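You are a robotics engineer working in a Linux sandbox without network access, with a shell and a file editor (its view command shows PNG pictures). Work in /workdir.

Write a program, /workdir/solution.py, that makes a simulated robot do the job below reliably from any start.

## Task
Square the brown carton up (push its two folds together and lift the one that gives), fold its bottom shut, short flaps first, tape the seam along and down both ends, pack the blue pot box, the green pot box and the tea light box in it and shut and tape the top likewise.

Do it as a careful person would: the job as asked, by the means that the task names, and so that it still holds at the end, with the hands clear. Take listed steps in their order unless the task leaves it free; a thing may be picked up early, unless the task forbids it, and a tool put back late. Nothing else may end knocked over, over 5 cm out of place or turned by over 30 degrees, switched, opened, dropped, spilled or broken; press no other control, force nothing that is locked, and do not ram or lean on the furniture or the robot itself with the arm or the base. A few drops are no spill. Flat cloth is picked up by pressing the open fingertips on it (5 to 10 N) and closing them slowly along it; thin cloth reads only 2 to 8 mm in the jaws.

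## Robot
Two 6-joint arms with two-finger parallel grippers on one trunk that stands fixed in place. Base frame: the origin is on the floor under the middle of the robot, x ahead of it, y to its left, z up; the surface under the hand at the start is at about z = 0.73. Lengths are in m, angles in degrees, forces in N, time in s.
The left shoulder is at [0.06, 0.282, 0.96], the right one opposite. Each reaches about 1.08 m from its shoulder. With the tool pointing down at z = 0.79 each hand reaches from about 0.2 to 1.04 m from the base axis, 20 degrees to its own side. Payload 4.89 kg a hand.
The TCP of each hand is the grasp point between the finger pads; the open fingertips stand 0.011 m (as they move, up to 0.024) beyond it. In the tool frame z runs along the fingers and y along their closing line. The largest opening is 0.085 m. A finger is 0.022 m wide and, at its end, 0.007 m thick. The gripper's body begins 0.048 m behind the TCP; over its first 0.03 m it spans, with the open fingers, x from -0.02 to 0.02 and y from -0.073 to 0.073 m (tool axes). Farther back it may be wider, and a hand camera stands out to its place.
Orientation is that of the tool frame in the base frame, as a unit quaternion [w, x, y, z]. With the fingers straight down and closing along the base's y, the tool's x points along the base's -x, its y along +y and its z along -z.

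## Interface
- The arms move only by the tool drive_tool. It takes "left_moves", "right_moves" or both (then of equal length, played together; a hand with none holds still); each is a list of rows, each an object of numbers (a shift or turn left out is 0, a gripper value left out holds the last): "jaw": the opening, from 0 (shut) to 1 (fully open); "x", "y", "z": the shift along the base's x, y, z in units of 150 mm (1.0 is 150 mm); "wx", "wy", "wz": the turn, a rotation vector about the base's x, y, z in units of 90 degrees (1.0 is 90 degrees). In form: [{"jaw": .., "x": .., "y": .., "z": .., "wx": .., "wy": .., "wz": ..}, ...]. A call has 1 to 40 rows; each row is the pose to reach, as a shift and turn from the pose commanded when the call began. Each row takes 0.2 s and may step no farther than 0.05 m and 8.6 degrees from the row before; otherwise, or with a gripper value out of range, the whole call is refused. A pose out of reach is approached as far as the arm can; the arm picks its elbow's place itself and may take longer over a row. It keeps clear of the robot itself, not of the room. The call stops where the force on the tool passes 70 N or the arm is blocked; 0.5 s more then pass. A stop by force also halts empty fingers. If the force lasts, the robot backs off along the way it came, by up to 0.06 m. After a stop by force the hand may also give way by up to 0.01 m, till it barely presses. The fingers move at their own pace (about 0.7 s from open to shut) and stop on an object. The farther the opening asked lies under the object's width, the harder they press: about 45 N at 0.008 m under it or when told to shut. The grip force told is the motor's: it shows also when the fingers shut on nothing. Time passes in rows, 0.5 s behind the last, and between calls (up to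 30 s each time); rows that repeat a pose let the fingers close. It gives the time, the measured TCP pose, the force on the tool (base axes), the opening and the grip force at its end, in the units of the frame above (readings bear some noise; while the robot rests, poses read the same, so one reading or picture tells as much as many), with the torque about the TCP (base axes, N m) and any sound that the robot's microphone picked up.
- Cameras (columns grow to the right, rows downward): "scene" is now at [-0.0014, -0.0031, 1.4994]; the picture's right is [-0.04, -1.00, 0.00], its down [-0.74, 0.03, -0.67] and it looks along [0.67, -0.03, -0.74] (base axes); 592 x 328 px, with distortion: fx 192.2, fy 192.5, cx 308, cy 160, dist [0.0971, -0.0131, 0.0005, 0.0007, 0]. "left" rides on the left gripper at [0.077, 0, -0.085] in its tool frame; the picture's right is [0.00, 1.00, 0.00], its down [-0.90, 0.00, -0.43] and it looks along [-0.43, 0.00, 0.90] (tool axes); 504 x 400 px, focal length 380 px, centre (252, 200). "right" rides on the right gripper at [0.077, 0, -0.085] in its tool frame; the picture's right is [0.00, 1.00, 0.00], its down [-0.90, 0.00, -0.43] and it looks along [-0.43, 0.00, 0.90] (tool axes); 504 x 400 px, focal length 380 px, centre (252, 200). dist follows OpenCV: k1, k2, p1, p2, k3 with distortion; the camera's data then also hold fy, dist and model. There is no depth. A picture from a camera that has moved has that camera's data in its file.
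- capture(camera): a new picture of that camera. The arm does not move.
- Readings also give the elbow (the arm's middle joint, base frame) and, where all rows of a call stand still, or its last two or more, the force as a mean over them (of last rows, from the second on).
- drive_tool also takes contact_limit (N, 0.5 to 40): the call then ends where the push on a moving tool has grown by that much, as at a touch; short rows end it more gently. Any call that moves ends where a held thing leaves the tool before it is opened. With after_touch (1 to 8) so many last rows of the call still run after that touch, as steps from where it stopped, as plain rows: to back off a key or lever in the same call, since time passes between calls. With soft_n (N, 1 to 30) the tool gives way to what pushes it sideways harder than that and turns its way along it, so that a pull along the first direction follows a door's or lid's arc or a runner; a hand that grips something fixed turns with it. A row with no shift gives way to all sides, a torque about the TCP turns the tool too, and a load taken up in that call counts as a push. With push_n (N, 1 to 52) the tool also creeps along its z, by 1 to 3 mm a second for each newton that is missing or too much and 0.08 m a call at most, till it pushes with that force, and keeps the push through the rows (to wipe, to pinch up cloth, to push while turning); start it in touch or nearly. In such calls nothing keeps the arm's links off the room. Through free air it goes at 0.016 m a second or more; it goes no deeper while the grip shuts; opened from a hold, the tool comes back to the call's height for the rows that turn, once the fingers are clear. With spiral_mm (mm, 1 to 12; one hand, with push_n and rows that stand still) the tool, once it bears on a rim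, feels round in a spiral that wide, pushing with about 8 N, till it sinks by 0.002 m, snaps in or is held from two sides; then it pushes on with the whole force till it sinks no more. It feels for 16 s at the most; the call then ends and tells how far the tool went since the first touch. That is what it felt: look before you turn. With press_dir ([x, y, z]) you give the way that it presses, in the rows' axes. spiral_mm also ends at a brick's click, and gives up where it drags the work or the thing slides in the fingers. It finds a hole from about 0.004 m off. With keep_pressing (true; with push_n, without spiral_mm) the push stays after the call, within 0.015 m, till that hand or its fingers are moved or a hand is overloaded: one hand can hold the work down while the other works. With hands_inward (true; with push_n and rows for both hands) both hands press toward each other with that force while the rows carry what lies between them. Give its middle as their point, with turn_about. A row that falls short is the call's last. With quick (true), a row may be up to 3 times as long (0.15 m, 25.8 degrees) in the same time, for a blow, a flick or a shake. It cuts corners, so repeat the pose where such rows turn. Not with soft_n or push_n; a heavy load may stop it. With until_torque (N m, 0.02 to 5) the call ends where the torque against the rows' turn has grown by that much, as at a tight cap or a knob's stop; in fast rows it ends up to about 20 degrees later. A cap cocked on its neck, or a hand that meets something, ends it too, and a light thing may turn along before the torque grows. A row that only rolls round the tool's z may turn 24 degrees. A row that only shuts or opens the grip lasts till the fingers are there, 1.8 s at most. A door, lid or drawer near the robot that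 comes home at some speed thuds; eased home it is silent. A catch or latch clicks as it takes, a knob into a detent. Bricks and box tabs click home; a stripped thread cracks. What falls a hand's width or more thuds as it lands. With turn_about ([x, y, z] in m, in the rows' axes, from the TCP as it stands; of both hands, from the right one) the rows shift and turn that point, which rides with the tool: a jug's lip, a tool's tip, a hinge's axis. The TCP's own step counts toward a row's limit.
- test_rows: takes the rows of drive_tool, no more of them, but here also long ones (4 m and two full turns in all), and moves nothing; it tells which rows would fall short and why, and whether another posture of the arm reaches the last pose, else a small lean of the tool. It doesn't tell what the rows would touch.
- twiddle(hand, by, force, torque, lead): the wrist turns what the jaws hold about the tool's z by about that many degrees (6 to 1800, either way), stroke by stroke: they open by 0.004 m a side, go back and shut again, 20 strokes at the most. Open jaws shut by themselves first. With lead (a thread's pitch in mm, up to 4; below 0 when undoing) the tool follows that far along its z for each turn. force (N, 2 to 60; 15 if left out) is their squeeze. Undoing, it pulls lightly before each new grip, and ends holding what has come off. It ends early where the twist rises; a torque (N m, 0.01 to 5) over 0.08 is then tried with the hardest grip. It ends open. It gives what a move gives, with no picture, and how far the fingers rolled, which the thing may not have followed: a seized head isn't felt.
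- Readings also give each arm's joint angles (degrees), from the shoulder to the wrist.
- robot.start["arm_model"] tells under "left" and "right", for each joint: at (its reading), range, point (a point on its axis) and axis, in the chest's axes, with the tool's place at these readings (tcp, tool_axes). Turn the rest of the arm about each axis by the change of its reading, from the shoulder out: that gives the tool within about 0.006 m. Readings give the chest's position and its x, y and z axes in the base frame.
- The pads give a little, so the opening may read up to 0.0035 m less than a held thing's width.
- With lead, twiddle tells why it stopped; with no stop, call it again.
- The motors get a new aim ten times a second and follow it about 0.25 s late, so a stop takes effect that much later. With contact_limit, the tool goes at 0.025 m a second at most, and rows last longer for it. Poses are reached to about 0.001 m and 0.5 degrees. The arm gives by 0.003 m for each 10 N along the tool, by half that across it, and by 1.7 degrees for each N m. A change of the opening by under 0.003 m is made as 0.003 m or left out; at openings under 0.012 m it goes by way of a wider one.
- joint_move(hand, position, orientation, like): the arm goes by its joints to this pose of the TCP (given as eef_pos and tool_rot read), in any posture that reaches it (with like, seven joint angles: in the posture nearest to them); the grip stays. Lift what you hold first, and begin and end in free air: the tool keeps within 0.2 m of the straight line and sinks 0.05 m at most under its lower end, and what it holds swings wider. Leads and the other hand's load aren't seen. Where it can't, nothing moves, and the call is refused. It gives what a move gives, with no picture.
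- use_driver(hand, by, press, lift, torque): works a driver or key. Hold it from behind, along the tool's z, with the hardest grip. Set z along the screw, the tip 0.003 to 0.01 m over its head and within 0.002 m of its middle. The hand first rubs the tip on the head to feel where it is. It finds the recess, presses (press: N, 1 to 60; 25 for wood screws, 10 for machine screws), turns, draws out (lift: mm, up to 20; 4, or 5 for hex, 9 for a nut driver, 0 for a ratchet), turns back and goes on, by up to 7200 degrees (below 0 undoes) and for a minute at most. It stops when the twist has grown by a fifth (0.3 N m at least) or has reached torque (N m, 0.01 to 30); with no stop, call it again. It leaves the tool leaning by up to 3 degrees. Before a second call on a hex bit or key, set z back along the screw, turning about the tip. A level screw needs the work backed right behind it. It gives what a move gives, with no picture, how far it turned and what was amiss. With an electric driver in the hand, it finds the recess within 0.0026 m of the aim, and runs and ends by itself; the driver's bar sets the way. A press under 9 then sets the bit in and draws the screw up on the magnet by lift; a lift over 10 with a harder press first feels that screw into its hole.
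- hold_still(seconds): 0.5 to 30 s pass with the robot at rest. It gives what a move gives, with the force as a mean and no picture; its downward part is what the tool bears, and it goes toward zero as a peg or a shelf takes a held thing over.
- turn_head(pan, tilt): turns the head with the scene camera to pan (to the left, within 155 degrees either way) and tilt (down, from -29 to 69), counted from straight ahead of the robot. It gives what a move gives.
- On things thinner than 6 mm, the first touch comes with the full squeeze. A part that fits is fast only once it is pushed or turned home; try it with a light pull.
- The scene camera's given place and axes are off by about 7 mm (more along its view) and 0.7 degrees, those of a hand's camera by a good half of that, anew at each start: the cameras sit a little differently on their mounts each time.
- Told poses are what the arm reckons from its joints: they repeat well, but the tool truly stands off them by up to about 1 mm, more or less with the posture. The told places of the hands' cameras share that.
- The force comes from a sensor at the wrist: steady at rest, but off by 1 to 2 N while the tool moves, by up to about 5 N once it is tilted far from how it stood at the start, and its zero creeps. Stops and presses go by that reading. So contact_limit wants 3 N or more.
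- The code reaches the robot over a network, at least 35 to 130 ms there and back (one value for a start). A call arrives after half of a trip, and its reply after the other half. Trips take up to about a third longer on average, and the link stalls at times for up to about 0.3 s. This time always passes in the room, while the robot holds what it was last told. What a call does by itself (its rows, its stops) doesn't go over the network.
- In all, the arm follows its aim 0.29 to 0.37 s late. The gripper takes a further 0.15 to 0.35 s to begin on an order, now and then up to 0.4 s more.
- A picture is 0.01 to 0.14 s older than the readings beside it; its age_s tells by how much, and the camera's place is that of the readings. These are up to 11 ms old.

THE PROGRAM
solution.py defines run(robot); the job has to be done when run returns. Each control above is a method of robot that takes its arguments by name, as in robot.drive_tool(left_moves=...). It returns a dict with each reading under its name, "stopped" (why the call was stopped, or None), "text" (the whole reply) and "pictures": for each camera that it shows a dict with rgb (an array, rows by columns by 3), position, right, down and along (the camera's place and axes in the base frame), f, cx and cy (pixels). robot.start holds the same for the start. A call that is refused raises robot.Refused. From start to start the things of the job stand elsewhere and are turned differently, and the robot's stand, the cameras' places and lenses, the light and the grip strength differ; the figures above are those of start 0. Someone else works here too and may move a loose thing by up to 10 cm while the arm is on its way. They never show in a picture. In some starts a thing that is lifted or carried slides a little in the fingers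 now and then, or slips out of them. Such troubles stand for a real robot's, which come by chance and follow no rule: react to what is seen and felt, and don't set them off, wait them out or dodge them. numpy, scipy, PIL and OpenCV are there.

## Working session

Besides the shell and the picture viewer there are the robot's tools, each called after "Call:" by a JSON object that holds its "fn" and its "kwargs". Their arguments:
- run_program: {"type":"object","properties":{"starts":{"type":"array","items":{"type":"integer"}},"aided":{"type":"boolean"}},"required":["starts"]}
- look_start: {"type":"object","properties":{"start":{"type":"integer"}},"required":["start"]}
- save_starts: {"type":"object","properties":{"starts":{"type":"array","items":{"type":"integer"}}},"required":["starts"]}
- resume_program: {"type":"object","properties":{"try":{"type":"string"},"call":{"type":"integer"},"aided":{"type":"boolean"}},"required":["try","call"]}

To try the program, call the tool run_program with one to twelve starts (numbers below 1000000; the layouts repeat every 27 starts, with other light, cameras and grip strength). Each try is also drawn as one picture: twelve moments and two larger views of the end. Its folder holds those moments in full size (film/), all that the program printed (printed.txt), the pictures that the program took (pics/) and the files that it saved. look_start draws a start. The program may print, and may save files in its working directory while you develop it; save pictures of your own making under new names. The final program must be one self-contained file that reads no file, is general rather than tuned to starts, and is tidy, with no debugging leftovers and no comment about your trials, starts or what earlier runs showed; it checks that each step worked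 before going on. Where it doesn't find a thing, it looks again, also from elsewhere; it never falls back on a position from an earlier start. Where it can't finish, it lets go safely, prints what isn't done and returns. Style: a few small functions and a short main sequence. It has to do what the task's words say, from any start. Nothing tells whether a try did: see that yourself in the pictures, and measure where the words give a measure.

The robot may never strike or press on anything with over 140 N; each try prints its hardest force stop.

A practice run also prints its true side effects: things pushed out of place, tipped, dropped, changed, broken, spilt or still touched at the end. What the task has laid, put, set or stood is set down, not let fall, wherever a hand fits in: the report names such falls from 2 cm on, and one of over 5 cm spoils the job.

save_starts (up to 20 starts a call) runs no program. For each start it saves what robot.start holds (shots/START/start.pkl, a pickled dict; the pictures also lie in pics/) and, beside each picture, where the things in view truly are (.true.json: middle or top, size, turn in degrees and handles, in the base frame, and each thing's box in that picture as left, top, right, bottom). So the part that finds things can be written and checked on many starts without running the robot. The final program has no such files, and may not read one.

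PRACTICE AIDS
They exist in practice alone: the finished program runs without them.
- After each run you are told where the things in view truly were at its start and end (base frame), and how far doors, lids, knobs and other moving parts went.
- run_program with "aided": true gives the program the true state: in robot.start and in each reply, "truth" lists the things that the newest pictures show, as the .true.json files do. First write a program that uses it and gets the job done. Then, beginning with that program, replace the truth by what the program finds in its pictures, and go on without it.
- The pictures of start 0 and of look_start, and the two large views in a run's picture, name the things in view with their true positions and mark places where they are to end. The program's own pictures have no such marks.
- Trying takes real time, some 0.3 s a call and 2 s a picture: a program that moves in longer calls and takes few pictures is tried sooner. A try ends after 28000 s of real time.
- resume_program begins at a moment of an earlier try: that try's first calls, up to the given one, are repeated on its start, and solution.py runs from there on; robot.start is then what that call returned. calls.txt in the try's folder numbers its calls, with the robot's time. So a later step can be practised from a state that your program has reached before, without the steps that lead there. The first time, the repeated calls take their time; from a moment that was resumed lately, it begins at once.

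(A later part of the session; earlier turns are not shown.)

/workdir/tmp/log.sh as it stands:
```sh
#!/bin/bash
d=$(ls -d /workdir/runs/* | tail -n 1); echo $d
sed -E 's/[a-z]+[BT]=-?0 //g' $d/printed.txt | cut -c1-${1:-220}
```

Call:
{"fn": "run_program", "kwargs": {"starts": [4], "aided": true}}

```text
start 4: the program ran to its end; ended at 54 s after 30 calls; force stops 0; side effects: none; picture: runs/011_start4/film.png
truly, at the start (base frame, m): brown carton middle [0.624, 0.172, 0.744], turned -131.0 degrees; blue pot box middle [0.505, -0.244, 0.763], turned -149.0 degrees; brown carton inside top [0.59, 0.202, 0.815], turned -131.0 degrees; green pot box middle [0.302, 0.008, 0.763], turned 87.0 degrees; tea light box middle [0.371, -0.048, 0.76], turned 59.0 degrees; brown carton right top flap middle [0.575, -0.01, 0.746], turned to -0.0 degrees (shut 90.0, open 0.0); brown carton back top flap middle [0.597, 0.01, 0.753], turned to 0.0 degrees (shut 90.0, open 0.0); brown carton left bottom flap middle [0.581, 0.249, 0.75], turned to 0.0 degrees (shut 90.0, open 0.0); brown carton right wall middle [0.512, 0.044, 0.746], turned to 2.0 degrees (shut 90.0, open 0.0); brown carton front bottom flap middle [0.559, 0.229, 0.744], turned to 0.0 degrees (shut 90.0, open 0.0); brown carton back wall middle [0.532, 0.067, 0.753], turned to 178.0 degrees (shut 90.0, open 0.0); brown carton left wall middle [0.644, 0.195, 0.75], turned to 2.0 degrees (shut 90.0, open 0.0); red tape gun middle [0.843, 0.333, 0.771], turned -50.0 degrees; carton leaflet middle [0.842, -0.158, 0.863], turned -138.0 degrees; brown carton left top flap middle [0.706, 0.141, 0.75], turned to 0.0 degrees (shut 90.0, open 0.0); brown carton back bottom flap middle [0.467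, 0.123, 0.753], turned to 0.0 degrees (shut 90.0, open 0.0)
truly, at the end (base frame, m): brown carton middle [0.585, 0.115, 0.744], turned -133.0 degrees; blue pot box middle [0.505, -0.244, 0.763], turned -149.0 degrees; brown carton inside top [0.552, 0.145, 0.816], turned -133.0 degrees; green pot box middle [0.301, 0.008, 0.763], turned 87.0 degrees; tea light box middle [0.339, -0.079, 0.76], turned 55.0 degrees; brown carton right wall middle [0.472, -0.007, 0.769], turned to 21.4 degrees (shut 90.0, open 0.0); brown carton back wall middle [0.496, 0.019, 0.799], turned to 158.6 degrees (shut 90.0, open 0.0); brown carton right bottom flap middle [0.412, 0.049, 0.769], turned to 0.0 degrees (shut 90.0, open 0.0); brown carton right top flap middle [0.533, -0.063, 0.769], turned to 0.0 degrees (shut 90.0, open 0.0); brown carton back bottom flap middle [0.433, 0.078, 0.799], turned to 0.0 degrees (shut 90.0, open 0.0); brown carton back top flap middle [0.56, -0.04, 0.799], turned to 0.0 degrees (shut 90.0, open 0.0); brown carton left wall middle [0.609, 0.141, 0.773], turned to 21.4 degrees (shut 90.0, open 0.0); brown carton left bottom flap middle [0.548, 0.197, 0.773], turned to 0.2 degrees (shut 90.0, open 0.0); brown carton left top flap middle [0.669, 0.085, 0.773], turned to 0.2 degrees (shut 90.0, open 0.0); packing board middle [0.631, 0.116, 0.736], turned -135.0 degrees; brown carton front bottom flap middle [0.521, 0.173, 0.744], turned to -0.0 degrees (shut 90.0, open 0.0)
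truly, parts that move: brown carton right top flap turns from 90 (shut) to 0 (open) degrees: -0 at the start, -0 to -0 on the way, 0 at the end; brown carton back top flap turns from 90 (shut) to 0 (open) degrees: 0 at the start, 0 to 0 on the way, 0 at the end; brown carton left bottom flap turns from 90 (shut) to 0 (open) degrees: 0 at the start, 0 to 0.2 on the way, 0.2 at the end; brown carton right wall turns from 90 (shut) to 0 (open) degrees: 2 at the start, 2 to 62.2 on the way, 21.4 at the end; brown carton front bottom flap turns from 90 (shut) to 0 (open) degrees: 0 at the start, 0 to 0 on the way, -0 at the end; brown carton back wall turns from 90 (shut) to 0 (open) degrees: 178 at the start, 117.8 to 178 on the way, 158.6 at the end; brown carton left wall turns from 90 (shut) to 0 (open) degrees: 2 at the start, 2 to 62.2 on the way, 21.4 at the end; brown carton left top flap turns from 90 (shut) to 0 (open) degrees: 0 at the start, 0 to 0.2 on the way, 0.2 at the end
.0)
th 40 L [0.6677, 0.2217, 0.8951] [9.4, 10.9, 8.8] R [0.4597, -0.0167, 0.7639] [-9.2, -11.9, 1.5]  
 | backB=0 backT=0 backW=138 frontB=0 frontT=0 leftB=0 leftT=0 leftW=42 rightB=0 rightT=0 rightW=42 | ([0.611, 0.157, 0.809], -131.0, 40) ([0.546, 0.151, 0.863], -131.0)
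th 60 L [0.6337, 0.1827, 0.9394] [4.6, 5.2, 8.0] R [0.459, -0.0178, 0.7639] [-2.5, -3.4, -0.9]  
 | backB=0 backT=0 backW=117 frontB=0 frontT=0 leftB=0 leftT=0 leftW=62 rightB=0 rightT=0 rightW=62 | ([0.593, 0.137, 0.831], -131.0, 60) None
th 75 L [0.6011, 0.1451, 0.9561] [0.0, 0.3, -0.8] R [0.4398, -0.0402, 0.8247] [-0.3, 0.3, -0.1]  
 | backB=0 backT=0 backW=158 frontB=0 leftB=0 leftT=0 leftW=21 rightB=0 rightT=0 rightW=21 | ([0.585, 0.115, 0.744], -133.0, 0) ([0.552, 0.145, 0.816], -133.0)
th 90 L [0.568, 0.1069, 0.9632] [0.4, 0.1, 0.1] R [0.4046, -0.0799, 0.8547] [0.4, 0.3, -0.2]  
 | backB=0 backT=0 backW=158 frontB=0 leftB=0 leftT=0 leftW=21 rightB=0 rightT=0 rightW=21 | ([0.585, 0.115, 0.744], -133.0, 0) ([0.552, 0.145, 0.816], -133.0)
th 105 L [0.5351, 0.0689, 0.957] [-0.3, 0.2, -0.1] R [0.3699, -0.1205, 0.8847] [-0.1, -0.1, 0.5]  
 | backB=0 backT=0 backW=158 frontB=0 frontT=0 leftB=0 leftT=0 leftW=21 rightB=0 rightT=0 rightW=21 | ([0.585, 0.115, 0.744], -133.0, 0) ([0.552, 0.145, 0.816], -133.0)
th 115 L [0.5139, 0.0449, 0.9457] [-0.2, 0.0, -0.2] R [0.3465, -0.1471, 0.905] [0.5, 0.2, 0.9]  
 | backB=0 backT=0 backW=158 frontB=0 frontT=0 leftB=0 leftT=0 leftW=21 rightB=0 rightT=0 rightW=21 | ([0.585, 0.115, 0.744], -133.0, 0) ([0.552, 0.145, 0.816], -133.0)
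th 100 L [0.5459, 0.0817, 0.9605] [-0.4, 0.2, 0.1] R [0.3812, -0.1063, 0.8749] [-0.1, 0.1, 0.9]  
 | backB=0 backT=0 backW=158 frontB=0 frontT=0 leftB=0 leftT=0 leftW=21 rightB=0 rightT=0 rightW=21 | ([0.585, 0.115, 0.744], -133.0, 0) ([0.552, 0.145, 0.816], -133.0)
th 85 L [0.5794, 0.1205, 0.9618] [-0.2, 0.1, -0.4] R [0.4166, -0.0662, 0.8448] [0.0, 0.1, 0.5]  
 | backB=0 backT=0 backW=158 frontB=0 leftB=0 leftT=0 leftW=21 rightB=0 rightT=0 rightW=21 | ([0.585, 0.115, 0.744], -133.0, 0) ([0.552, 0.145, 0.816], -133.0)
off L [0.5854, 0.127, 0.9809] [-0.1, -0.3, -0.8] R [0.4164, -0.0664, 0.8448] [-0.2, 0.0, 0.4]  
 | backB=0 backT=0 backW=158 frontB=0 leftB=0 leftT=0 leftW=21 rightB=0 rightT=0 rightW=21 | ([0.585, 0.115, 0.744], -133.0, 0) ([0.552, 0.145, 0.816], -133.0)
 | backB=0 backT=0 backW=158 frontB=0 leftB=0 leftT=0 leftW=21 rightB=0 rightT=0 rightW=21 | ([0.585, 0.115, 0.744], -133.0, 0) ([0.552, 0.145, 0.816], -133.0)
```

```bash
cd /workdir; tmp/log.sh
```

```text
/workdir/runs/011_start4
in 0 L [0.6993, 0.2579, 0.7656] [0.0, 0.3, -0.2] R [0.4578, -0.0194, 0.7652] [-0.4, -0.2, 1.2]  
in 1 L [0.6974, 0.256, 0.7655] [0.9, 1.3, -0.2] R [0.4596, -0.0175, 0.7651] [-0.4, -0.8, 1.5]  
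in 2 L [0.6976, 0.2561, 0.766] [5.1, 6.3, 0.0] R [0.4598, -0.0171, 0.7648] [-5.6, -6.8, 2.1]  
in 3 L [0.6974, 0.2563, 0.7672] [9.5, 11.0, 0.5] R [0.46, -0.0167, 0.7642] [-9.1, -11.0, 2.4]  
in 4 L [0.6974, 0.2564, 0.7677] [14.6, 17.2, -0.3] R [0.4602, -0.0163, 0.7639] [-13.7, -17.2, 4.4]  
in 5 L [0.6971, 0.2562, 0.7677] [18.3, 22.5, -1.0] R [0.4603, -0.0162, 0.764] [-19.5, -21.8, 6.1]  
cmd-meas 0.01010816324579458 -0.00882950447184037
th 20 L [0.6902, 0.2471, 0.8351] [15.3, 19.3, 6.2] R [0.4602, -0.0163, 0.7639] [-16.7, -21.7, 5.1]  
 | backW=158 leftW=21 rightW=21 | ([0.621, 0.169, 0.779], -131.0, 20) ([0.571, 0.18, 0.846], -131.0)
th 40 L [0.6677, 0.2217, 0.8951] [9.4, 10.9, 8.8] R [0.4597, -0.0167, 0.7639] [-9.2, -11.9, 1.5]  
 | backW=138 leftW=42 rightW=42 | ([0.611, 0.157, 0.809], -131.0, 40) ([0.546, 0.151, 0.863], -131.0)
th 60 L [0.6337, 0.1827, 0.9394] [4.6, 5.2, 8.0] R [0.459, -0.0178, 0.7639] [-2.5, -3.4, -0.9]  
 | backW=117 leftW=62 rightW=62 | ([0.593, 0.137, 0.831], -131.0, 60) None
th 75 L [0.6011, 0.1451, 0.9561] [0.0, 0.3, -0.8] R [0.4398, -0.0402, 0.8247] [-0.3, 0.3, -0.1]  
 | backW=158 leftW=21 rightW=21 | ([0.585, 0.115, 0.744], -133.0, 0) ([0.552, 0.145, 0.816], -133.0)
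th 90 L [0.568, 0.1069, 0.9632] [0.4, 0.1, 0.1] R [0.4046, -0.0799, 0.8547] [0.4, 0.3, -0.2]  
 | backW=158 leftW=21 rightW=21 | ([0.585, 0.115, 0.744], -133.0, 0) ([0.552, 0.145, 0.816], -133.0)
th 105 L [0.5351, 0.0689, 0.957] [-0.3, 0.2, -0.1] R [0.3699, -0.1205, 0.8847] [-0.1, -0.1, 0.5]  
 | backW=158 leftW=21 rightW=21 | ([0.585, 0.115, 0.744], -133.0, 0) ([0.552, 0.145, 0.816], -133.0)
th 115 L [0.5139, 0.0449, 0.9457] [-0.2, 0.0, -0.2] R [0.3465, -0.1471, 0.905] [0.5, 0.2, 0.9]  
 | backW=158 leftW=21 rightW=21 | ([0.585, 0.115, 0.744], -133.0, 0) ([0.552, 0.145, 0.816], -133.0)
th 100 L [0.5459, 0.0817, 0.9605] [-0.4, 0.2, 0.1] R [0.3812, -0.1063, 0.8749] [-0.1, 0.1, 0.9]  
 | backW=158 leftW=21 rightW=21 | ([0.585, 0.115, 0.744], -133.0, 0) ([0.552, 0.145, 0.816], -133.0)
th 85 L [0.5794, 0.1205, 0.9618] [-0.2, 0.1, -0.4] R [0.4166, -0.0662, 0.8448] [0.0, 0.1, 0.5]  
 | backW=158 leftW=21 rightW=21 | ([0.585, 0.115, 0.744], -133.0, 0) ([0.552, 0.145, 0.816], -133.0)
off L [0.5854, 0.127, 0.9809] [-0.1, -0.3, -0.8] R [0.4164, -0.0664, 0.8448] [-0.2, 0.0, 0.4]  
 | backW=158 leftW=21 rightW=21 | ([0.585, 0.115, 0.744], -133.0, 0) ([0.552, 0.145, 0.816], -133.0)
 | backW=158 leftW=21 rightW=21 | ([0.585, 0.115, 0.744], -133.0, 0) ([0.552, 0.145, 0.816], -133.0)
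```

```bash
cd /workdir; ls -la; cat lib0.py; cat solution.py
```

```text
total 52
drwxr-xr-x  8 agent agent 4096 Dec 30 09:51 .
drwxr-xr-x 22 root  root  4096 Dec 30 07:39 ..
drwxr-xr-x  2 agent agent 4096 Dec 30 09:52 __pycache__
-rw-r--r--  1 agent agent 2036 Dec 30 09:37 kin.py
-rw-r--r--  1 agent agent 4844 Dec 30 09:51 lib0.py
drwxr-xr-x  2 agent agent 4096 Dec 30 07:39 pics
drwxr-xr-x 11 agent agent 4096 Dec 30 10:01 runs
drwxr-xr-x 29 agent agent 4096 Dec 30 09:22 shots
-rw-r--r--  1 agent agent 1671 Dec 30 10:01 solution.py
drwxr-xr-x  3 agent agent 4096 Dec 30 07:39 start0
drwxr-xr-x  2 agent agent 4096 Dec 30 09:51 tmp
import numpy as np, cv2, json, pickle
from scipy.spatial.transform import Rotation as Rot
Z=np.array([0,0,1.])
def unit(v): v=np.asarray(v,float); return v/np.linalg.norm(v)
def q2R(q): return Rot.from_quat([q[1],q[2],q[3],q[0]]).as_matrix()
def R2q(R): q=Rot.from_matrix(R).as_quat(); return [float(q[3]),float(q[0]),float(q[1]),float(q[2])]
def rot(axis,deg): return Rot.from_rotvec(unit(axis)*np.radians(deg)).as_matrix()
def frame(z,x):
    z=unit(z); x=np.asarray(x,float); x=unit(x-z*(x@z)); return np.column_stack([x,np.cross(z,x),z])
CAM_P=np.array([0.077,0,-0.085]); CAM_R=np.column_stack([[0,1,0],[-0.9028,0,-0.43],[-0.43,0,0.9028]])
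def look_pose(eye,target,up):
    a=unit(np.asarray(target)-eye); d=-np.asarray(up,float); d=unit(d-a*(d@a)); r=np.cross(d,a)
    R=np.column_stack([r,d,a])@CAM_R.T
    return eye-R@CAM_P,R
class Bot:
    def __init__(s,robot):
        s.r=robot; s.last=robot.start; s.cmd={}
        for h in ('left','right'): s.sync(h)
    def pose(s,h): return np.array(s.last[h+'_eef_pos']),q2R(s.last[h+'_tool_rot'])
    def sync(s,h): s.cmd[h]=s.pose(h)
    def rows(s,h,path):
        p0,R0=s.cmd[h]; out=[]
        for p,R,j in path:
            d=(p-p0)/0.15; w=Rot.from_matrix(R@R0.T).as_rotvec()/(np.pi/2)
            r=dict(x=d[0],y=d[1],z=d[2],wx=w[0],wy=w[1],wz=w[2]); r={k:float(v) for k,v in r.items()}
            if j is not None: r['jaw']=float(j)
            out.append(r)
        return out
    def play(s,paths,**kw):
        n=len(next(iter(paths.values())))
        for i in range(0,n,40):
            s.last=s.r.drive_tool(**{h+'_moves':s.rows(h,p[i:i+40]) for h,p in paths.items()},**kw)
            if s.last['stopped'] or kw:
                for h in paths: s.sync(h)
                if s.last['stopped']: break
            else:
                for h,p in paths.items(): s.cmd[h]=p[i:i+40][-1][:2]
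        return s.last
    def line(s,a,b,jaw=None,step=0.04,turn=8,n=None):
        w=Rot.from_matrix(b[1]@a[1].T).as_rotvec()
        n=n or max(1,int(np.ceil(max(np.linalg.norm(b[0]-a[0])/step,np.degrees(np.linalg.norm(w))/turn))))
        return [(a[0]+(b[0]-a[0])*t,Rot.from_rotvec(w*t).as_matrix()@a[1],jaw) for t in np.arange(1,n+1)/n]
    def go(s,h,p,R=None,jaw=None,step=0.04,turn=8,**kw):
        R=s.cmd[h][1] if R is None else R
        r=s.play({h:s.line(s.cmd[h],(np.array(p,float),R),jaw,step,turn)},**kw)
        return r
    def jmove(s,h,p,R,like=None):
        kw={'like':like} if like is not None else {}
        s.last=s.r.joint_move(hand=h,position=[float(x) for x in p],orientation=R2q(R),**kw); s.sync(h); return s.last
    def cap(s,c):
        r=s.r.capture(camera=c); return r
def ang(d): return np.array([np.cos(np.radians(d)),np.sin(np.radians(d)),0])
def tru(r): return {t['name']:t for t in r['truth']}
def short(n): return n.replace('brown carton','').replace(' flap','').replace('bottom','B').replace('top','T').replace('wall','W').strip() or 'carton'
def state(b,cams=('scene',),tag=''):
    T={}
    for c in cams: T.update(tru(b.cap(c)))
    s=' '.join('%s=%d'%(short(n).replace(' ',''),t['now']) for n,t in sorted(T.items()) if 'now' in t)
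    c=T.get('brown carton'); i=T.get('brown carton inside')
    print(tag,'|',s,'|',(c['centre'],c['yaw'],c['tilt']) if c else '',i and (i['top'],i['yaw']))
    return T
def fs(b,tag=''):
    r=b.last; print(tag,'L',r['left_eef_pos'],r['left_force'],'R',r['right_eef_pos'],r['right_force'],r['stopped'] or '', r.get('sound') or '')
def hold(b,hs,n=3,jaw=None): return b.play({h:[b.cmd[h]+(jaw,)]*n for h in hs})
def fs(b,tag=''):
    r=b.last; print(tag,'L',r['left_eef_pos'],r['left_force'],'R',r['right_eef_pos'],r['right_force'],(r['stopped'] or '')[:60], r.get('sound') or '')
def T4(p,R): T=np.eye(4); T[:3,:3]=R; T[:3,3]=p; return T
def pr(T): return T[:3,3].copy(),T[:3,:3].copy()
inv=np.linalg.inv
def follow(b,h,poses,jaw=None,step=0.03,turn=7,**kw):
    a=b.cmd[h]; rows=[]
    for q in poses:
        q=pr(q) if isinstance(q,np.ndarray) else q
        rows+=b.line(a,q,jaw,step,turn); a=q
    return b.play({h:rows},**kw)
def f1(b,h,tag=''):
    r=b.last; print(tag,h,r[h+'_eef_pos'],'F',r[h+'_force'],'M',r[h+'_wrist_torque'],'w',r[h+'_grip_width'],r[h+'_grip_force'],'q',[int(x) for x in r[h+'_joint angles']],(r['stopped'] or '')[:70], r.get('sound') or '', [l for l in r['text'].split('\n') if 'heard' in l or 'sound' in l] or '')
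def grip_in_gun(al=40,a=-0.065,c=0.003):
    s,k=np.sin(np.radians(al)),np.cos(np.radians(al))
    return T4([a,-0.018,c],frame([s,0,-k],[k,0,s]))
ROLLER=np.array([0.139,-0.049,0.0])
def gun_at(centre,n,t,psi):
    # roller centre at centre, surface normal n (into surface), travel t, normal at psi in the gun
    s,k=np.sin(np.radians(psi)),np.cos(np.radians(psi))
    a=k*n+s*t; bb=s*n-k*t; R=np.column_stack([a,bb,np.cross(a,bb)])
    return T4(centre-R@ROLLER,R)
import sys; sys.path.insert(0,'/workdir')
from lib0 import *
np.set_printoptions(precision=4,suppress=True)
def run(robot):
    b=Bot(robot); T=tru(robot.start)
    u=ang(-131); v=np.cross(Z,u); ZB=0.742
    Rf=np.array([0.467,-0.009,ZB]); Lf=Rf-u*0.34
    RL=frame(-Z,-u); RR=frame(-Z,u)
    b.play({'left':b.line(b.cmd['left'],(Lf-u*0.016+Z*0.06,RL),0.55,n=20),'right':b.line(b.cmd['right'],(Rf+u*0.016+Z*0.06,RR),0.55,n=20)})
    b.play({'left':b.line(b.cmd['left'],(Lf-u*0.016+Z*0.0232,RL),0.55,n=4),'right':b.line(b.cmd['right'],(Rf+u*0.016+Z*0.0232,RR),0.55,n=4)})
    for k in range(16):
        b.play({'left':[(b.cmd['left'][0]+u*0.0025,RL,None)]*2,'right':[(b.cmd['right'][0]-u*0.0025,RR,None)]*2}); fs(b,'in %d'%k)
        if np.array(b.last['right_force'])@u>22: break
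    pL=b.cmd['left'][0]; pR=b.cmd['right'][0]; print('cmd-meas',(pL-b.pose('left')[0])@u,(pR-b.pose('right')[0])@u)
    dL=(pL-b.pose('left')[0])@u+0.001; dR=-(pR-b.pose('right')[0])@u+0.001
    H=pL+u*(0.2-dL)+Z*0.002
    def K(th,d):
        t=np.radians(th); return H+(0.2-d)*(-u*np.cos(t)+Z*np.sin(t))+0.002*(-u*np.sin(t)-Z*np.cos(t))
    def sweep(a,c):
        ths=np.arange(a,c,2.5*np.sign(c-a))+2.5*np.sign(c-a)
        b.play({'left':[(K(t,np.interp(t,[15,60],[dL,0.0045])),RL,None) for t in ths],'right':[(pR+u*np.interp(t,[15,60,65,75,120],[0,dR,dR+0.005,0.04,0.2])+Z*np.interp(t,[65,75,120],[0,0.06,0.15]),RR,None) for t in ths]})
        fs(b,'th %d'%c); state(b)
    for a,c in ((0,20),(20,40),(40,60),(60,75),(75,90),(90,105),(105,115),(115,100),(100,85)): sweep(a,c)
    b.go('left',K(83,-0.015),step=0.003); fs(b,'off'); state(b)
    robot.hold_still(seconds=20); state(b)
```

```bash
cd /workdir; cat kin.py; ls runs; ls tmp; ls runs/011_start4; cat tmp/log.sh; cat tmp/rect.py; cat tmp/pm.py
```

```text
import numpy as np, pickle
from lib0 import *
def rod(a,t):
    K=np.array([[0,-a[2],a[1]],[a[2],0,-a[0]],[-a[1],a[0],0]]); return np.eye(3)+np.sin(t)*K+(1-np.cos(t))*K@K
class Arm:
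    def __init__(s,start,h):
        m=start['arm_model'][h]; k=[0,1,3,4,5,6]; s.h=h
        c=np.array(start['chest position'])
        s.at=np.array(m['at'])[k]; s.rng=np.array(m['range'])[k]
        s.pt=np.array(m['point'])[k]+c; s.ax=np.array([unit(m['axis'][i]) for i in k])
        s.tcp=np.array(m['tcp'])+c; s.R0=Rot.from_matrix(np.array(m['tool_axes']).T).as_matrix()
    def fk(s,q,full=False):
        R=np.eye(3); t=np.zeros(3); P=[];A=[]
        for i in range(6):
            P.append(R@s.pt[i]+t); A.append(R@s.ax[i])
            Ri=rod(s.ax[i],np.radians(q[i]-s.at[i])); t=R@(s.pt[i]-Ri@s.pt[i])+t; R=R@Ri
        p=R@s.tcp+t; Rt=R@s.R0
        return (p,Rt,np.array(P),np.array(A)) if full else (p,Rt)
    def ik(s,p,R,q0,it=60):
        q=np.array(q0,float)
        for _ in range(it):
            pc,Rc,P,A=s.fk(q,True)
            e=np.r_[p-pc,0.3*Rot.from_matrix(R@Rc.T).as_rotvec()]
            if np.linalg.norm(e)<1e-4: return q
            J=np.vstack([np.cross(A,pc-P).T,0.3*A.T])
            d=np.degrees(np.linalg.solve(J.T@J+1e-5*np.eye(6),J.T@e)); d*=min(1,20/np.abs(d).max())
            q=q+d
        return None
    def wrap(s,q):
        mid=s.rng.mean(1); return (q-mid+180)%360-180+mid
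    def ok(s,q,m=0): return q is not None and np.all(q>=s.rng[:,0]+m) and np.all(q<=s.rng[:,1]-m)
    def all_ik(s,p,R,n=30):
        out=[]; rs=np.random.RandomState(0)
        for _ in range(n):
            q=s.ik(p,R,rs.uniform(s.rng[:,0],s.rng[:,1]))
            if q is None: continue
            q=s.wrap(q)
            if s.ok(q) and not any(np.abs(q-o).max()<2 for o in out): out.append(q)
        return out
def q6(r,h): return np.array(r[h+'_joint angles'])[[0,1,3,4,5,6]]
def q7(q): return [float(x) for x in (q[0],q[1],0,q[2],q[3],q[4],q[5])]
def load(s): return pickle.load(open(f'/workdir/shots/{s}/start.pkl','rb'))
003_start4
004_start4
005_start4
006_start4
007_start4
008_start4
009_start4
010_start4
011_start4
log.sh
m.png
m2.png
mont.py
pm.py
rect.py
t1.py
t2.py
t3.py
t4.py
calls.txt
film
film.png
pics
printed.txt
solution.py
#!/bin/bash
d=$(ls -d /workdir/runs/* | tail -n 1); echo $d
sed -E 's/[a-z]+[BT]=-?0 //g' $d/printed.txt | cut -c1-${1:-220}
import sys; sys.path.insert(0,'/workdir')
from lib0 import *
def loadpic(f):
    j=json.load(open(f[:-4]+'.json')); j={k:(np.array(v) if isinstance(v,list) else v) for k,v in j.items()}
    j['rgb']=cv2.imread(f)[...,::-1].copy(); return j
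def proj(pic,P):
    d=np.asarray(P,float)-pic['position']; z=d@pic['along']; x=(d@pic['right'])/z; y=(d@pic['down'])/z
    if 'dist' in pic:
        k1,k2,p1,p2,k3=pic['dist']; r2=x*x+y*y; g=1+r2*(k1+r2*(k2+r2*k3))
        x,y=x*g+2*p1*x*y+p2*(r2+2*x*x),y*g+p1*(r2+2*y*y)+2*p2*x*y
    return np.stack([pic['cx']+pic['f']*x,pic['cy']+pic.get('fy',pic['f'])*y],-1)
def rectify(pic,o,ex,ey,xr,yr,res):
    xs=np.arange(xr[0],xr[1],res); ys=np.arange(yr[1],yr[0],-res)
    P=np.asarray(o)+xs[None,:,None]*ex+ys[:,None,None]*ey
    uv=proj(pic,P).astype(np.float32)-0.5
    return cv2.remap(pic['rgb'],uv[...,0],uv[...,1],cv2.INTER_CUBIC)
def grid(im,xr,yr,res,step=0.02):
    im=im.copy(); ov=im.copy()
    for x in np.arange(np.ceil(xr[0]/step)*step,xr[1],step):
        c=int(round((x-xr[0])/res)); cv2.line(ov,(c,0),(c,im.shape[0]),(0,255,255),1); cv2.putText(im,'%d'%round(x*1000),(c+2,12),0,0.4,(255,255,0),1); cv2.putText(ov,'%d'%round(x*1000),(c+2,12),0,0.4,(255,255,0),1)
    for y in np.arange(np.ceil(yr[0]/step)*step,yr[1],step):
        r=int(round((yr[1]-y)/res)); cv2.line(ov,(0,r),(im.shape[1],r),(0,255,255),1); cv2.putText(im,'%d'%round(y*1000),(2,r-2),0,0.4,(255,255,0),1); cv2.putText(ov,'%d'%round(y*1000),(2,r-2),0,0.4,(255,255,0),1)
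    return cv2.addWeighted(im,0.75,ov,0.25,0)
import sys,cv2,numpy as np,glob
# usage: pm.py out cols scale files...
out=sys.argv[1]; cols=int(sys.argv[2]); sc=float(sys.argv[3]); fs=sys.argv[4:]
ims=[]
for f in fs:
    im=cv2.imread(f); im=cv2.resize(im,None,fx=sc,fy=sc,interpolation=cv2.INTER_CUBIC if sc>1 else cv2.INTER_AREA)
    cv2.putText(im,f.split('/')[-1][:-4],(3,14),0,0.5,(0,255,255),1); ims.append(im)
H=max(i.shape[0] for i in ims); W=max(i.shape[1] for i in ims)
rows=(len(ims)+cols-1)//cols
m=np.zeros((rows*H,cols*W,3),np.uint8)
for k,im in enumerate(ims): m[k//cols*H:k//cols*H+im.shape[0],k%cols*W:k%cols*W+im.shape[1]]=im
cv2.imwrite(out,m)
```

```bash
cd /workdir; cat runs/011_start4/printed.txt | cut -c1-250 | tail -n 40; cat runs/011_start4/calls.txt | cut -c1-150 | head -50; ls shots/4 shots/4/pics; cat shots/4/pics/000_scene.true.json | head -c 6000
```

```text
in 0 L [0.6993, 0.2579, 0.7656] [0.0, 0.3, -0.2] R [0.4578, -0.0194, 0.7652] [-0.4, -0.2, 1.2]  
in 1 L [0.6974, 0.256, 0.7655] [0.9, 1.3, -0.2] R [0.4596, -0.0175, 0.7651] [-0.4, -0.8, 1.5]  
in 2 L [0.6976, 0.2561, 0.766] [5.1, 6.3, 0.0] R [0.4598, -0.0171, 0.7648] [-5.6, -6.8, 2.1]  
in 3 L [0.6974, 0.2563, 0.7672] [9.5, 11.0, 0.5] R [0.46, -0.0167, 0.7642] [-9.1, -11.0, 2.4]  
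in 4 L [0.6974, 0.2564, 0.7677] [14.6, 17.2, -0.3] R [0.4602, -0.0163, 0.7639] [-13.7, -17.2, 4.4]  
in 5 L [0.6971, 0.2562, 0.7677] [18.3, 22.5, -1.0] R [0.4603, -0.0162, 0.764] [-19.5, -21.8, 6.1]  
cmd-meas 0.01010816324579458 -0.00882950447184037
th 20 L [0.6902, 0.2471, 0.8351] [15.3, 19.3, 6.2] R [0.4602, -0.0163, 0.7639] [-16.7, -21.7, 5.1]  
 | backB=0 backT=0 backW=158 frontB=0 frontT=0 leftB=0 leftT=0 leftW=21 rightB=0 rightT=0 rightW=21 | ([0.621, 0.169, 0.779], -131.0, 20) ([0.571, 0.18, 0.846], -131.0)
th 40 L [0.6677, 0.2217, 0.8951] [9.4, 10.9, 8.8] R [0.4597, -0.0167, 0.7639] [-9.2, -11.9, 1.5]  
 | backB=0 backT=0 backW=138 frontB=0 frontT=0 leftB=0 leftT=0 leftW=42 rightB=0 rightT=0 rightW=42 | ([0.611, 0.157, 0.809], -131.0, 40) ([0.546, 0.151, 0.863], -131.0)
th 60 L [0.6337, 0.1827, 0.9394] [4.6, 5.2, 8.0] R [0.459, -0.0178, 0.7639] [-2.5, -3.4, -0.9]  
 | backB=0 backT=0 backW=117 frontB=0 frontT=0 leftB=0 leftT=0 leftW=62 rightB=0 rightT=0 rightW=62 | ([0.593, 0.137, 0.831], -131.0, 60) None
th 75 L [0.6011, 0.1451, 0.9561] [0.0, 0.3, -0.8] R [0.4398, -0.0402, 0.8247] [-0.3, 0.3, -0.1]  
 | backB=0 backT=0 backW=158 frontB=0 leftB=0 leftT=0 leftW=21 rightB=0 rightT=0 rightW=21 | ([0.585, 0.115, 0.744], -133.0, 0) ([0.552, 0.145, 0.816], -133.0)
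th 90 L [0.568, 0.1069, 0.9632] [0.4, 0.1, 0.1] R [0.4046, -0.0799, 0.8547] [0.4, 0.3, -0.2]  
 | backB=0 backT=0 backW=158 frontB=0 leftB=0 leftT=0 leftW=21 rightB=0 rightT=0 rightW=21 | ([0.585, 0.115, 0.744], -133.0, 0) ([0.552, 0.145, 0.816], -133.0)
th 105 L [0.5351, 0.0689, 0.957] [-0.3, 0.2, -0.1] R [0.3699, -0.1205, 0.8847] [-0.1, -0.1, 0.5]  
 | backB=0 backT=0 backW=158 frontB=0 frontT=0 leftB=0 leftT=0 leftW=21 rightB=0 rightT=0 rightW=21 | ([0.585, 0.115, 0.744], -133.0, 0) ([0.552, 0.145, 0.816], -133.0)
th 115 L [0.5139, 0.0449, 0.9457] [-0.2, 0.0, -0.2] R [0.3465, -0.1471, 0.905] [0.5, 0.2, 0.9]  
 | backB=0 backT=0 backW=158 frontB=0 frontT=0 leftB=0 leftT=0 leftW=21 rightB=0 rightT=0 rightW=21 | ([0.585, 0.115, 0.744], -133.0, 0) ([0.552, 0.145, 0.816], -133.0)
th 100 L [0.5459, 0.0817, 0.9605] [-0.4, 0.2, 0.1] R [0.3812, -0.1063, 0.8749] [-0.1, 0.1, 0.9]  
 | backB=0 backT=0 backW=158 frontB=0 frontT=0 leftB=0 leftT=0 leftW=21 rightB=0 rightT=0 rightW=21 | ([0.585, 0.115, 0.744], -133.0, 0) ([0.552, 0.145, 0.816], -133.0)
th 85 L [0.5794, 0.1205, 0.9618] [-0.2, 0.1, -0.4] R [0.4166, -0.0662, 0.8448] [0.0, 0.1, 0.5]  
 | backB=0 backT=0 backW=158 frontB=0 leftB=0 leftT=0 leftW=21 rightB=0 rightT=0 rightW=21 | ([0.585, 0.115, 0.744], -133.0, 0) ([0.552, 0.145, 0.816], -133.0)
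off L [0.5854, 0.127, 0.9809] [-0.1, -0.3, -0.8] R [0.4164, -0.0664, 0.8448] [-0.2, 0.0, 0.4]  
 | backB=0 backT=0 backW=158 frontB=0 leftB=0 leftT=0 leftW=21 rightB=0 rightT=0 rightW=21 | ([0.585, 0.115, 0.744], -133.0, 0) ([0.552, 0.145, 0.816], -133.0)
 | backB=0 backT=0 backW=158 frontB=0 leftB=0 leftT=0 leftW=21 rightB=0 rightT=0 rightW=21 | ([0.585, 0.115, 0.744], -133.0, 0) ([0.552, 0.145, 0.816], -133.0)
1 4.7 s drive_tool
2 6.2 s drive_tool
3 7.3 s drive_tool
4 8.4 s drive_tool
5 9.5 s drive_tool
6 10.6 s drive_tool
7 11.7 s drive_tool
8 12.8 s drive_tool
9 15.1 s drive_tool
10 15.1 s capture
11 17.4 s drive_tool
12 17.4 s capture
13 19.7 s drive_tool
14 19.8 s capture
15 21.7 s drive_tool
16 21.7 s capture
17 23.6 s drive_tool
18 23.6 s capture
19 25.6 s drive_tool
20 25.6 s capture
21 27.1 s drive_tool
22 27.1 s capture
23 29.0 s drive_tool
24 29.1 s capture
25 31.0 s drive_tool
26 31.0 s capture
27 33.1 s drive_tool
28 33.2 s capture
29 53.7 s hold_still
30 53.8 s capture
shots/4:
pics
start.pkl

shots/4/pics:
000_left.json
000_left.png
000_left.true.json
000_right.json
000_right.png
000_right.true.json
000_scene.json
000_scene.png
000_scene.true.json
{"time_s": 0.0, "things": [{"name": "brown carton", "centre": [0.624, 0.172, 0.744], "size": [0.2, 0.101, 0.004], "yaw": -131.0, "tilt": 0, "foot_top_z": [0.742, 0.745]}, {"name": "blue pot box", "centre": [0.505, -0.244, 0.763], "size": [0.054, 0.054, 0.042], "yaw": -149.0, "tilt": 0, "foot_top_z": [0.742, 0.784], "box": [364, 150, 385, 169]}, {"name": "brown carton inside", "top": [0.59, 0.202, 0.815], "size": [0.188, 0.128], "yaw": -131.0}, {"name": "green pot box", "centre": [0.302, 0.008, 0.763], "size": [0.054, 0.054, 0.042], "yaw": 87.0, "tilt": 0, "foot_top_z": [0.742, 0.784], "box": [303, 187, 320, 207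]}, {"name": "tea light box", "centre": [0.371, -0.048, 0.76], "size": [0.12, 0.042, 0.036], "yaw": 59.0, "tilt": 0, "foot_top_z": [0.742, 0.778], "box": [312, 169, 343, 197]}, {"name": "brown carton right top flap", "centre": [0.575, -0.01, 0.746], "handles": [[0.595, -0.028, 0.746]], "moves": "turns", "axis": [-0.65, -0.76, 0.03], "pivot": [0.548, 0.013, 0.746], "now": -0.0, "shut_open": [90.0, 0.0]}, {"name": "brown carton back top flap", "centre": [0.597, 0.01, 0.753], "handles": [[0.618, -0.008, 0.753]], "moves": "turns", "axis": [0.65, 0.76, 0.0], "pivot": [0.57, 0.034, 0.753], "now": 0.0, "shut_open": [90.0, 0.0], "box": [297, 125, 337, 156]}, {"name": "brown carton left bottom flap", "centre": [0.581, 0.249, 0.75], "handles": [[0.546, 0.25, 0.751]], "moves": "turns", "axis": [-0.65, -0.76, 0.03], "pivot": [0.608, 0.226, 0.75], "now": 0.0, "shut_open": [90.0, 0.0], "box": [250, 127, 280, 151]}, {"name": "brown carton right wall", "centre": [0.512, 0.044, 0.746], "moves": "turns", "axis": [-0.76, 0.65, 0.0], "pivot": [0.558, 0.097, 0.745], "now": 2.0, "shut_open": [90.0, 0.0]}, {"name": "brown carton front bottom flap", "centre": [0.559, 0.229, 0.744], "handles": [[0.559, 0.271, 0.744]], "moves": "turns", "axis": [0.65, 0.76, 0.0], "pivot": [0.585, 0.206, 0.744], "now": 0.0, "shut_open": [90.0, 0.0], "box": [250, 136, 279, 160]}, {"name": "brown carton back wall", "centre": [0.532, 0.067, 0.753], "moves": "turns", "axis": [-0.76, 0.65, 0.0], "pivot": [0.467, -0.009, 0.751], "now": 178.0, "shut_open": [90.0, 0.0], "box": [280, 132, 327, 170]}, {"name": "brown carton left wall", "centre": [0.644, 0.195, 0.75], "moves": "turns", "axis": [-0.76, 0.65, 0.0], "pivot": [0.598, 0.142, 0.751], "now": 2.0, "shut_open": [90.0, 0.0], "box": [262, 117, 295, 143]}, {"name": "red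 tape gun", "centre": [0.843, 0.333, 0.771], "size": [0.307, 0.125, 0.058], "yaw": -50.0, "tilt": 0, "foot_top_z": [0.742, 0.8], "handles": [[0.769, 0.393, 0.771]], "box": [231, 82, 289, 113]}, {"name": "carton leaflet", "centre": [0.842, -0.158, 0.863], "size": [0.42, 0.193, 0.265], "yaw": -138.0, "tilt": 0, "foot_top_z": [0.73, 0.995], "box": [313, 34, 413, 142]}, {"name": "brown carton left top flap", "centre": [0.706, 0.141, 0.75], "handles": [[0.726, 0.123, 0.75]], "moves": "turns", "axis": [0.65, 0.76, -0.03], "pivot": [0.679, 0.165, 0.75], "now": 0.0, "shut_open": [90.0, 0.0], "box": [278, 111, 306, 132]}, {"name": "brown carton back bottom flap", "centre": [0.467, 0.123, 0.753], "handles": [[0.425, 0.117, 0.753]], "moves": "turns", "axis": [-0.65, -0.76, 0.0], "pivot": [0.494, 0.1, 0.753], "now": 0.0, "shut_open": [90.0, 0.0], "box": [268, 143, 310, 180]}]}
```

View /workdir/runs/011_start4/film.png

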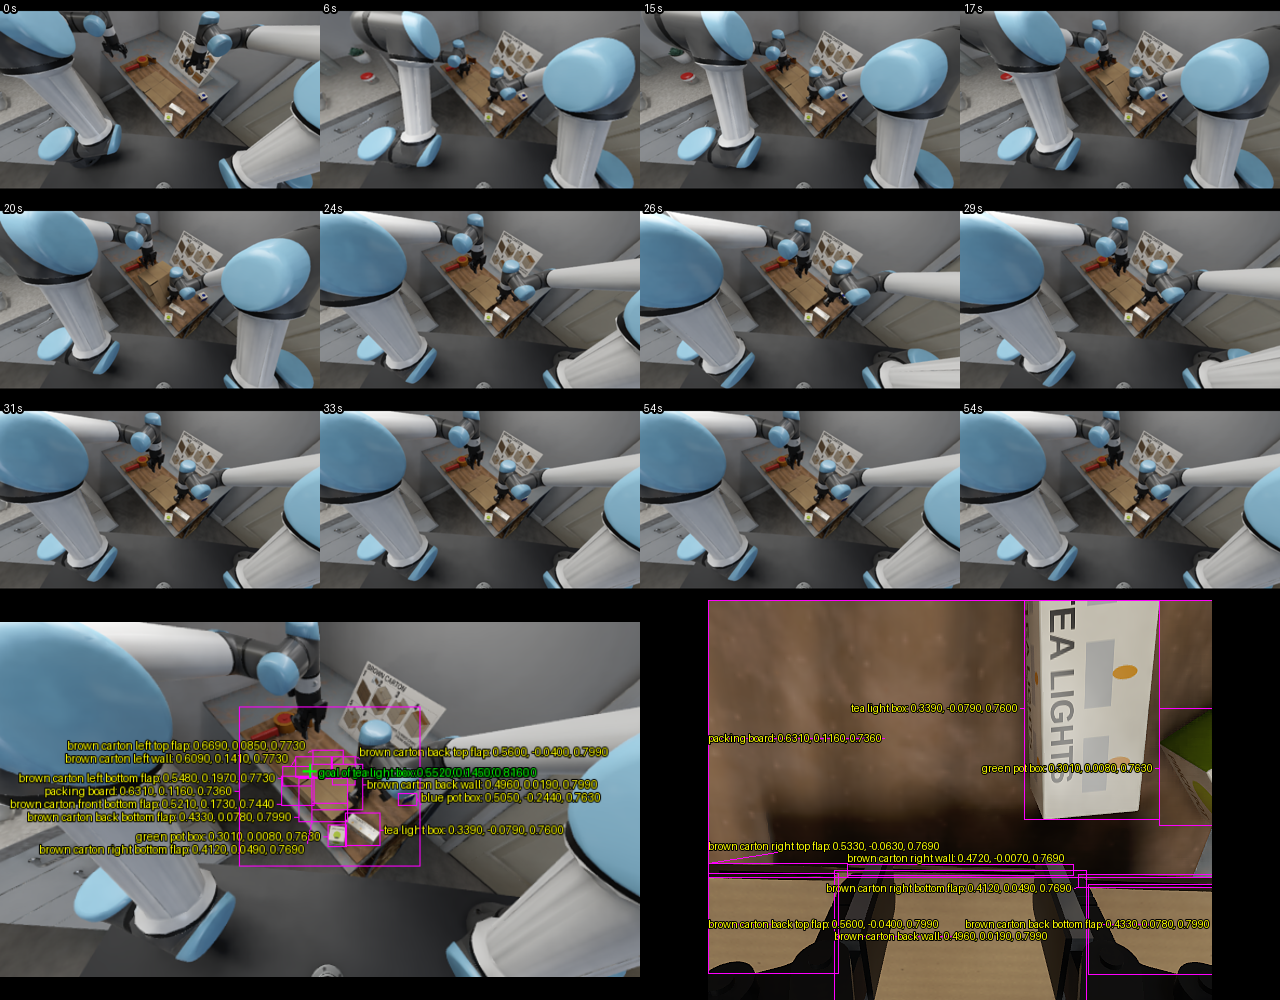

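```bash
cd /workdir; for d in runs/*; do echo $d $(ls $d/pics | grep -c png); done; ls runs/004_start4/pics runs/005_start4/pics runs/003_start4 runs/003_start4/pics | head -120
```

```text
runs/003_start4 3
runs/004_start4 9
runs/005_start4 22
runs/006_start4 20
runs/007_start4 25
runs/008_start4 10
runs/009_start4 8
runs/010_start4 4
runs/011_start4 14
runs/003_start4:
pics

runs/003_start4/pics:
000_left.json
000_left.png
000_right.json
000_right.png
000_scene.json
000_scene.png

runs/004_start4/pics:
000_left.json
000_left.png
000_right.json
000_right.png
000_scene.json
000_scene.png
005_right.json
005_right.png
010_left.json
010_left.png
014_left.json
014_left.png
016_left.json
016_left.png
019_left.json
019_left.png
021_left.json
021_left.png

runs/005_start4/pics:
000_left.json
000_left.png
000_right.json
000_right.png
000_scene.json
000_scene.png
002_scene.json
002_scene.png
003_left.json
003_left.png
004_right.json
004_right.png
028_scene.json
028_scene.png
029_left.json
029_left.png
030_right.json
030_right.png
032_scene.json
032_scene.png
034_scene.json
034_scene.png
036_scene.json
036_scene.png
038_scene.json
038_scene.png
040_scene.json
040_scene.png
042_scene.json
042_scene.png
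044_scene.json
044_scene.png
046_scene.json
046_scene.png
048_scene.json
048_scene.png
050_scene.json
050_scene.png
051_scene.json
051_scene.png
052_left.json
052_left.png
053_right.json
053_right.png
```

```bash
cd /workdir; python3 tmp/pm.py tmp/m.png 3 1.0 runs/004_start4/pics/005_right.png runs/004_start4/pics/010_left.png runs/004_start4/pics/014_left.png runs/004_start4/pics/016_left.png runs/004_start4/pics/019_left.png runs/004_start4/pics/021_left.png;  python3 tmp/pm.py tmp/m2.png 1 2.5 runs/004_start4/pics/005_right.png
```

```text
(no output)
```

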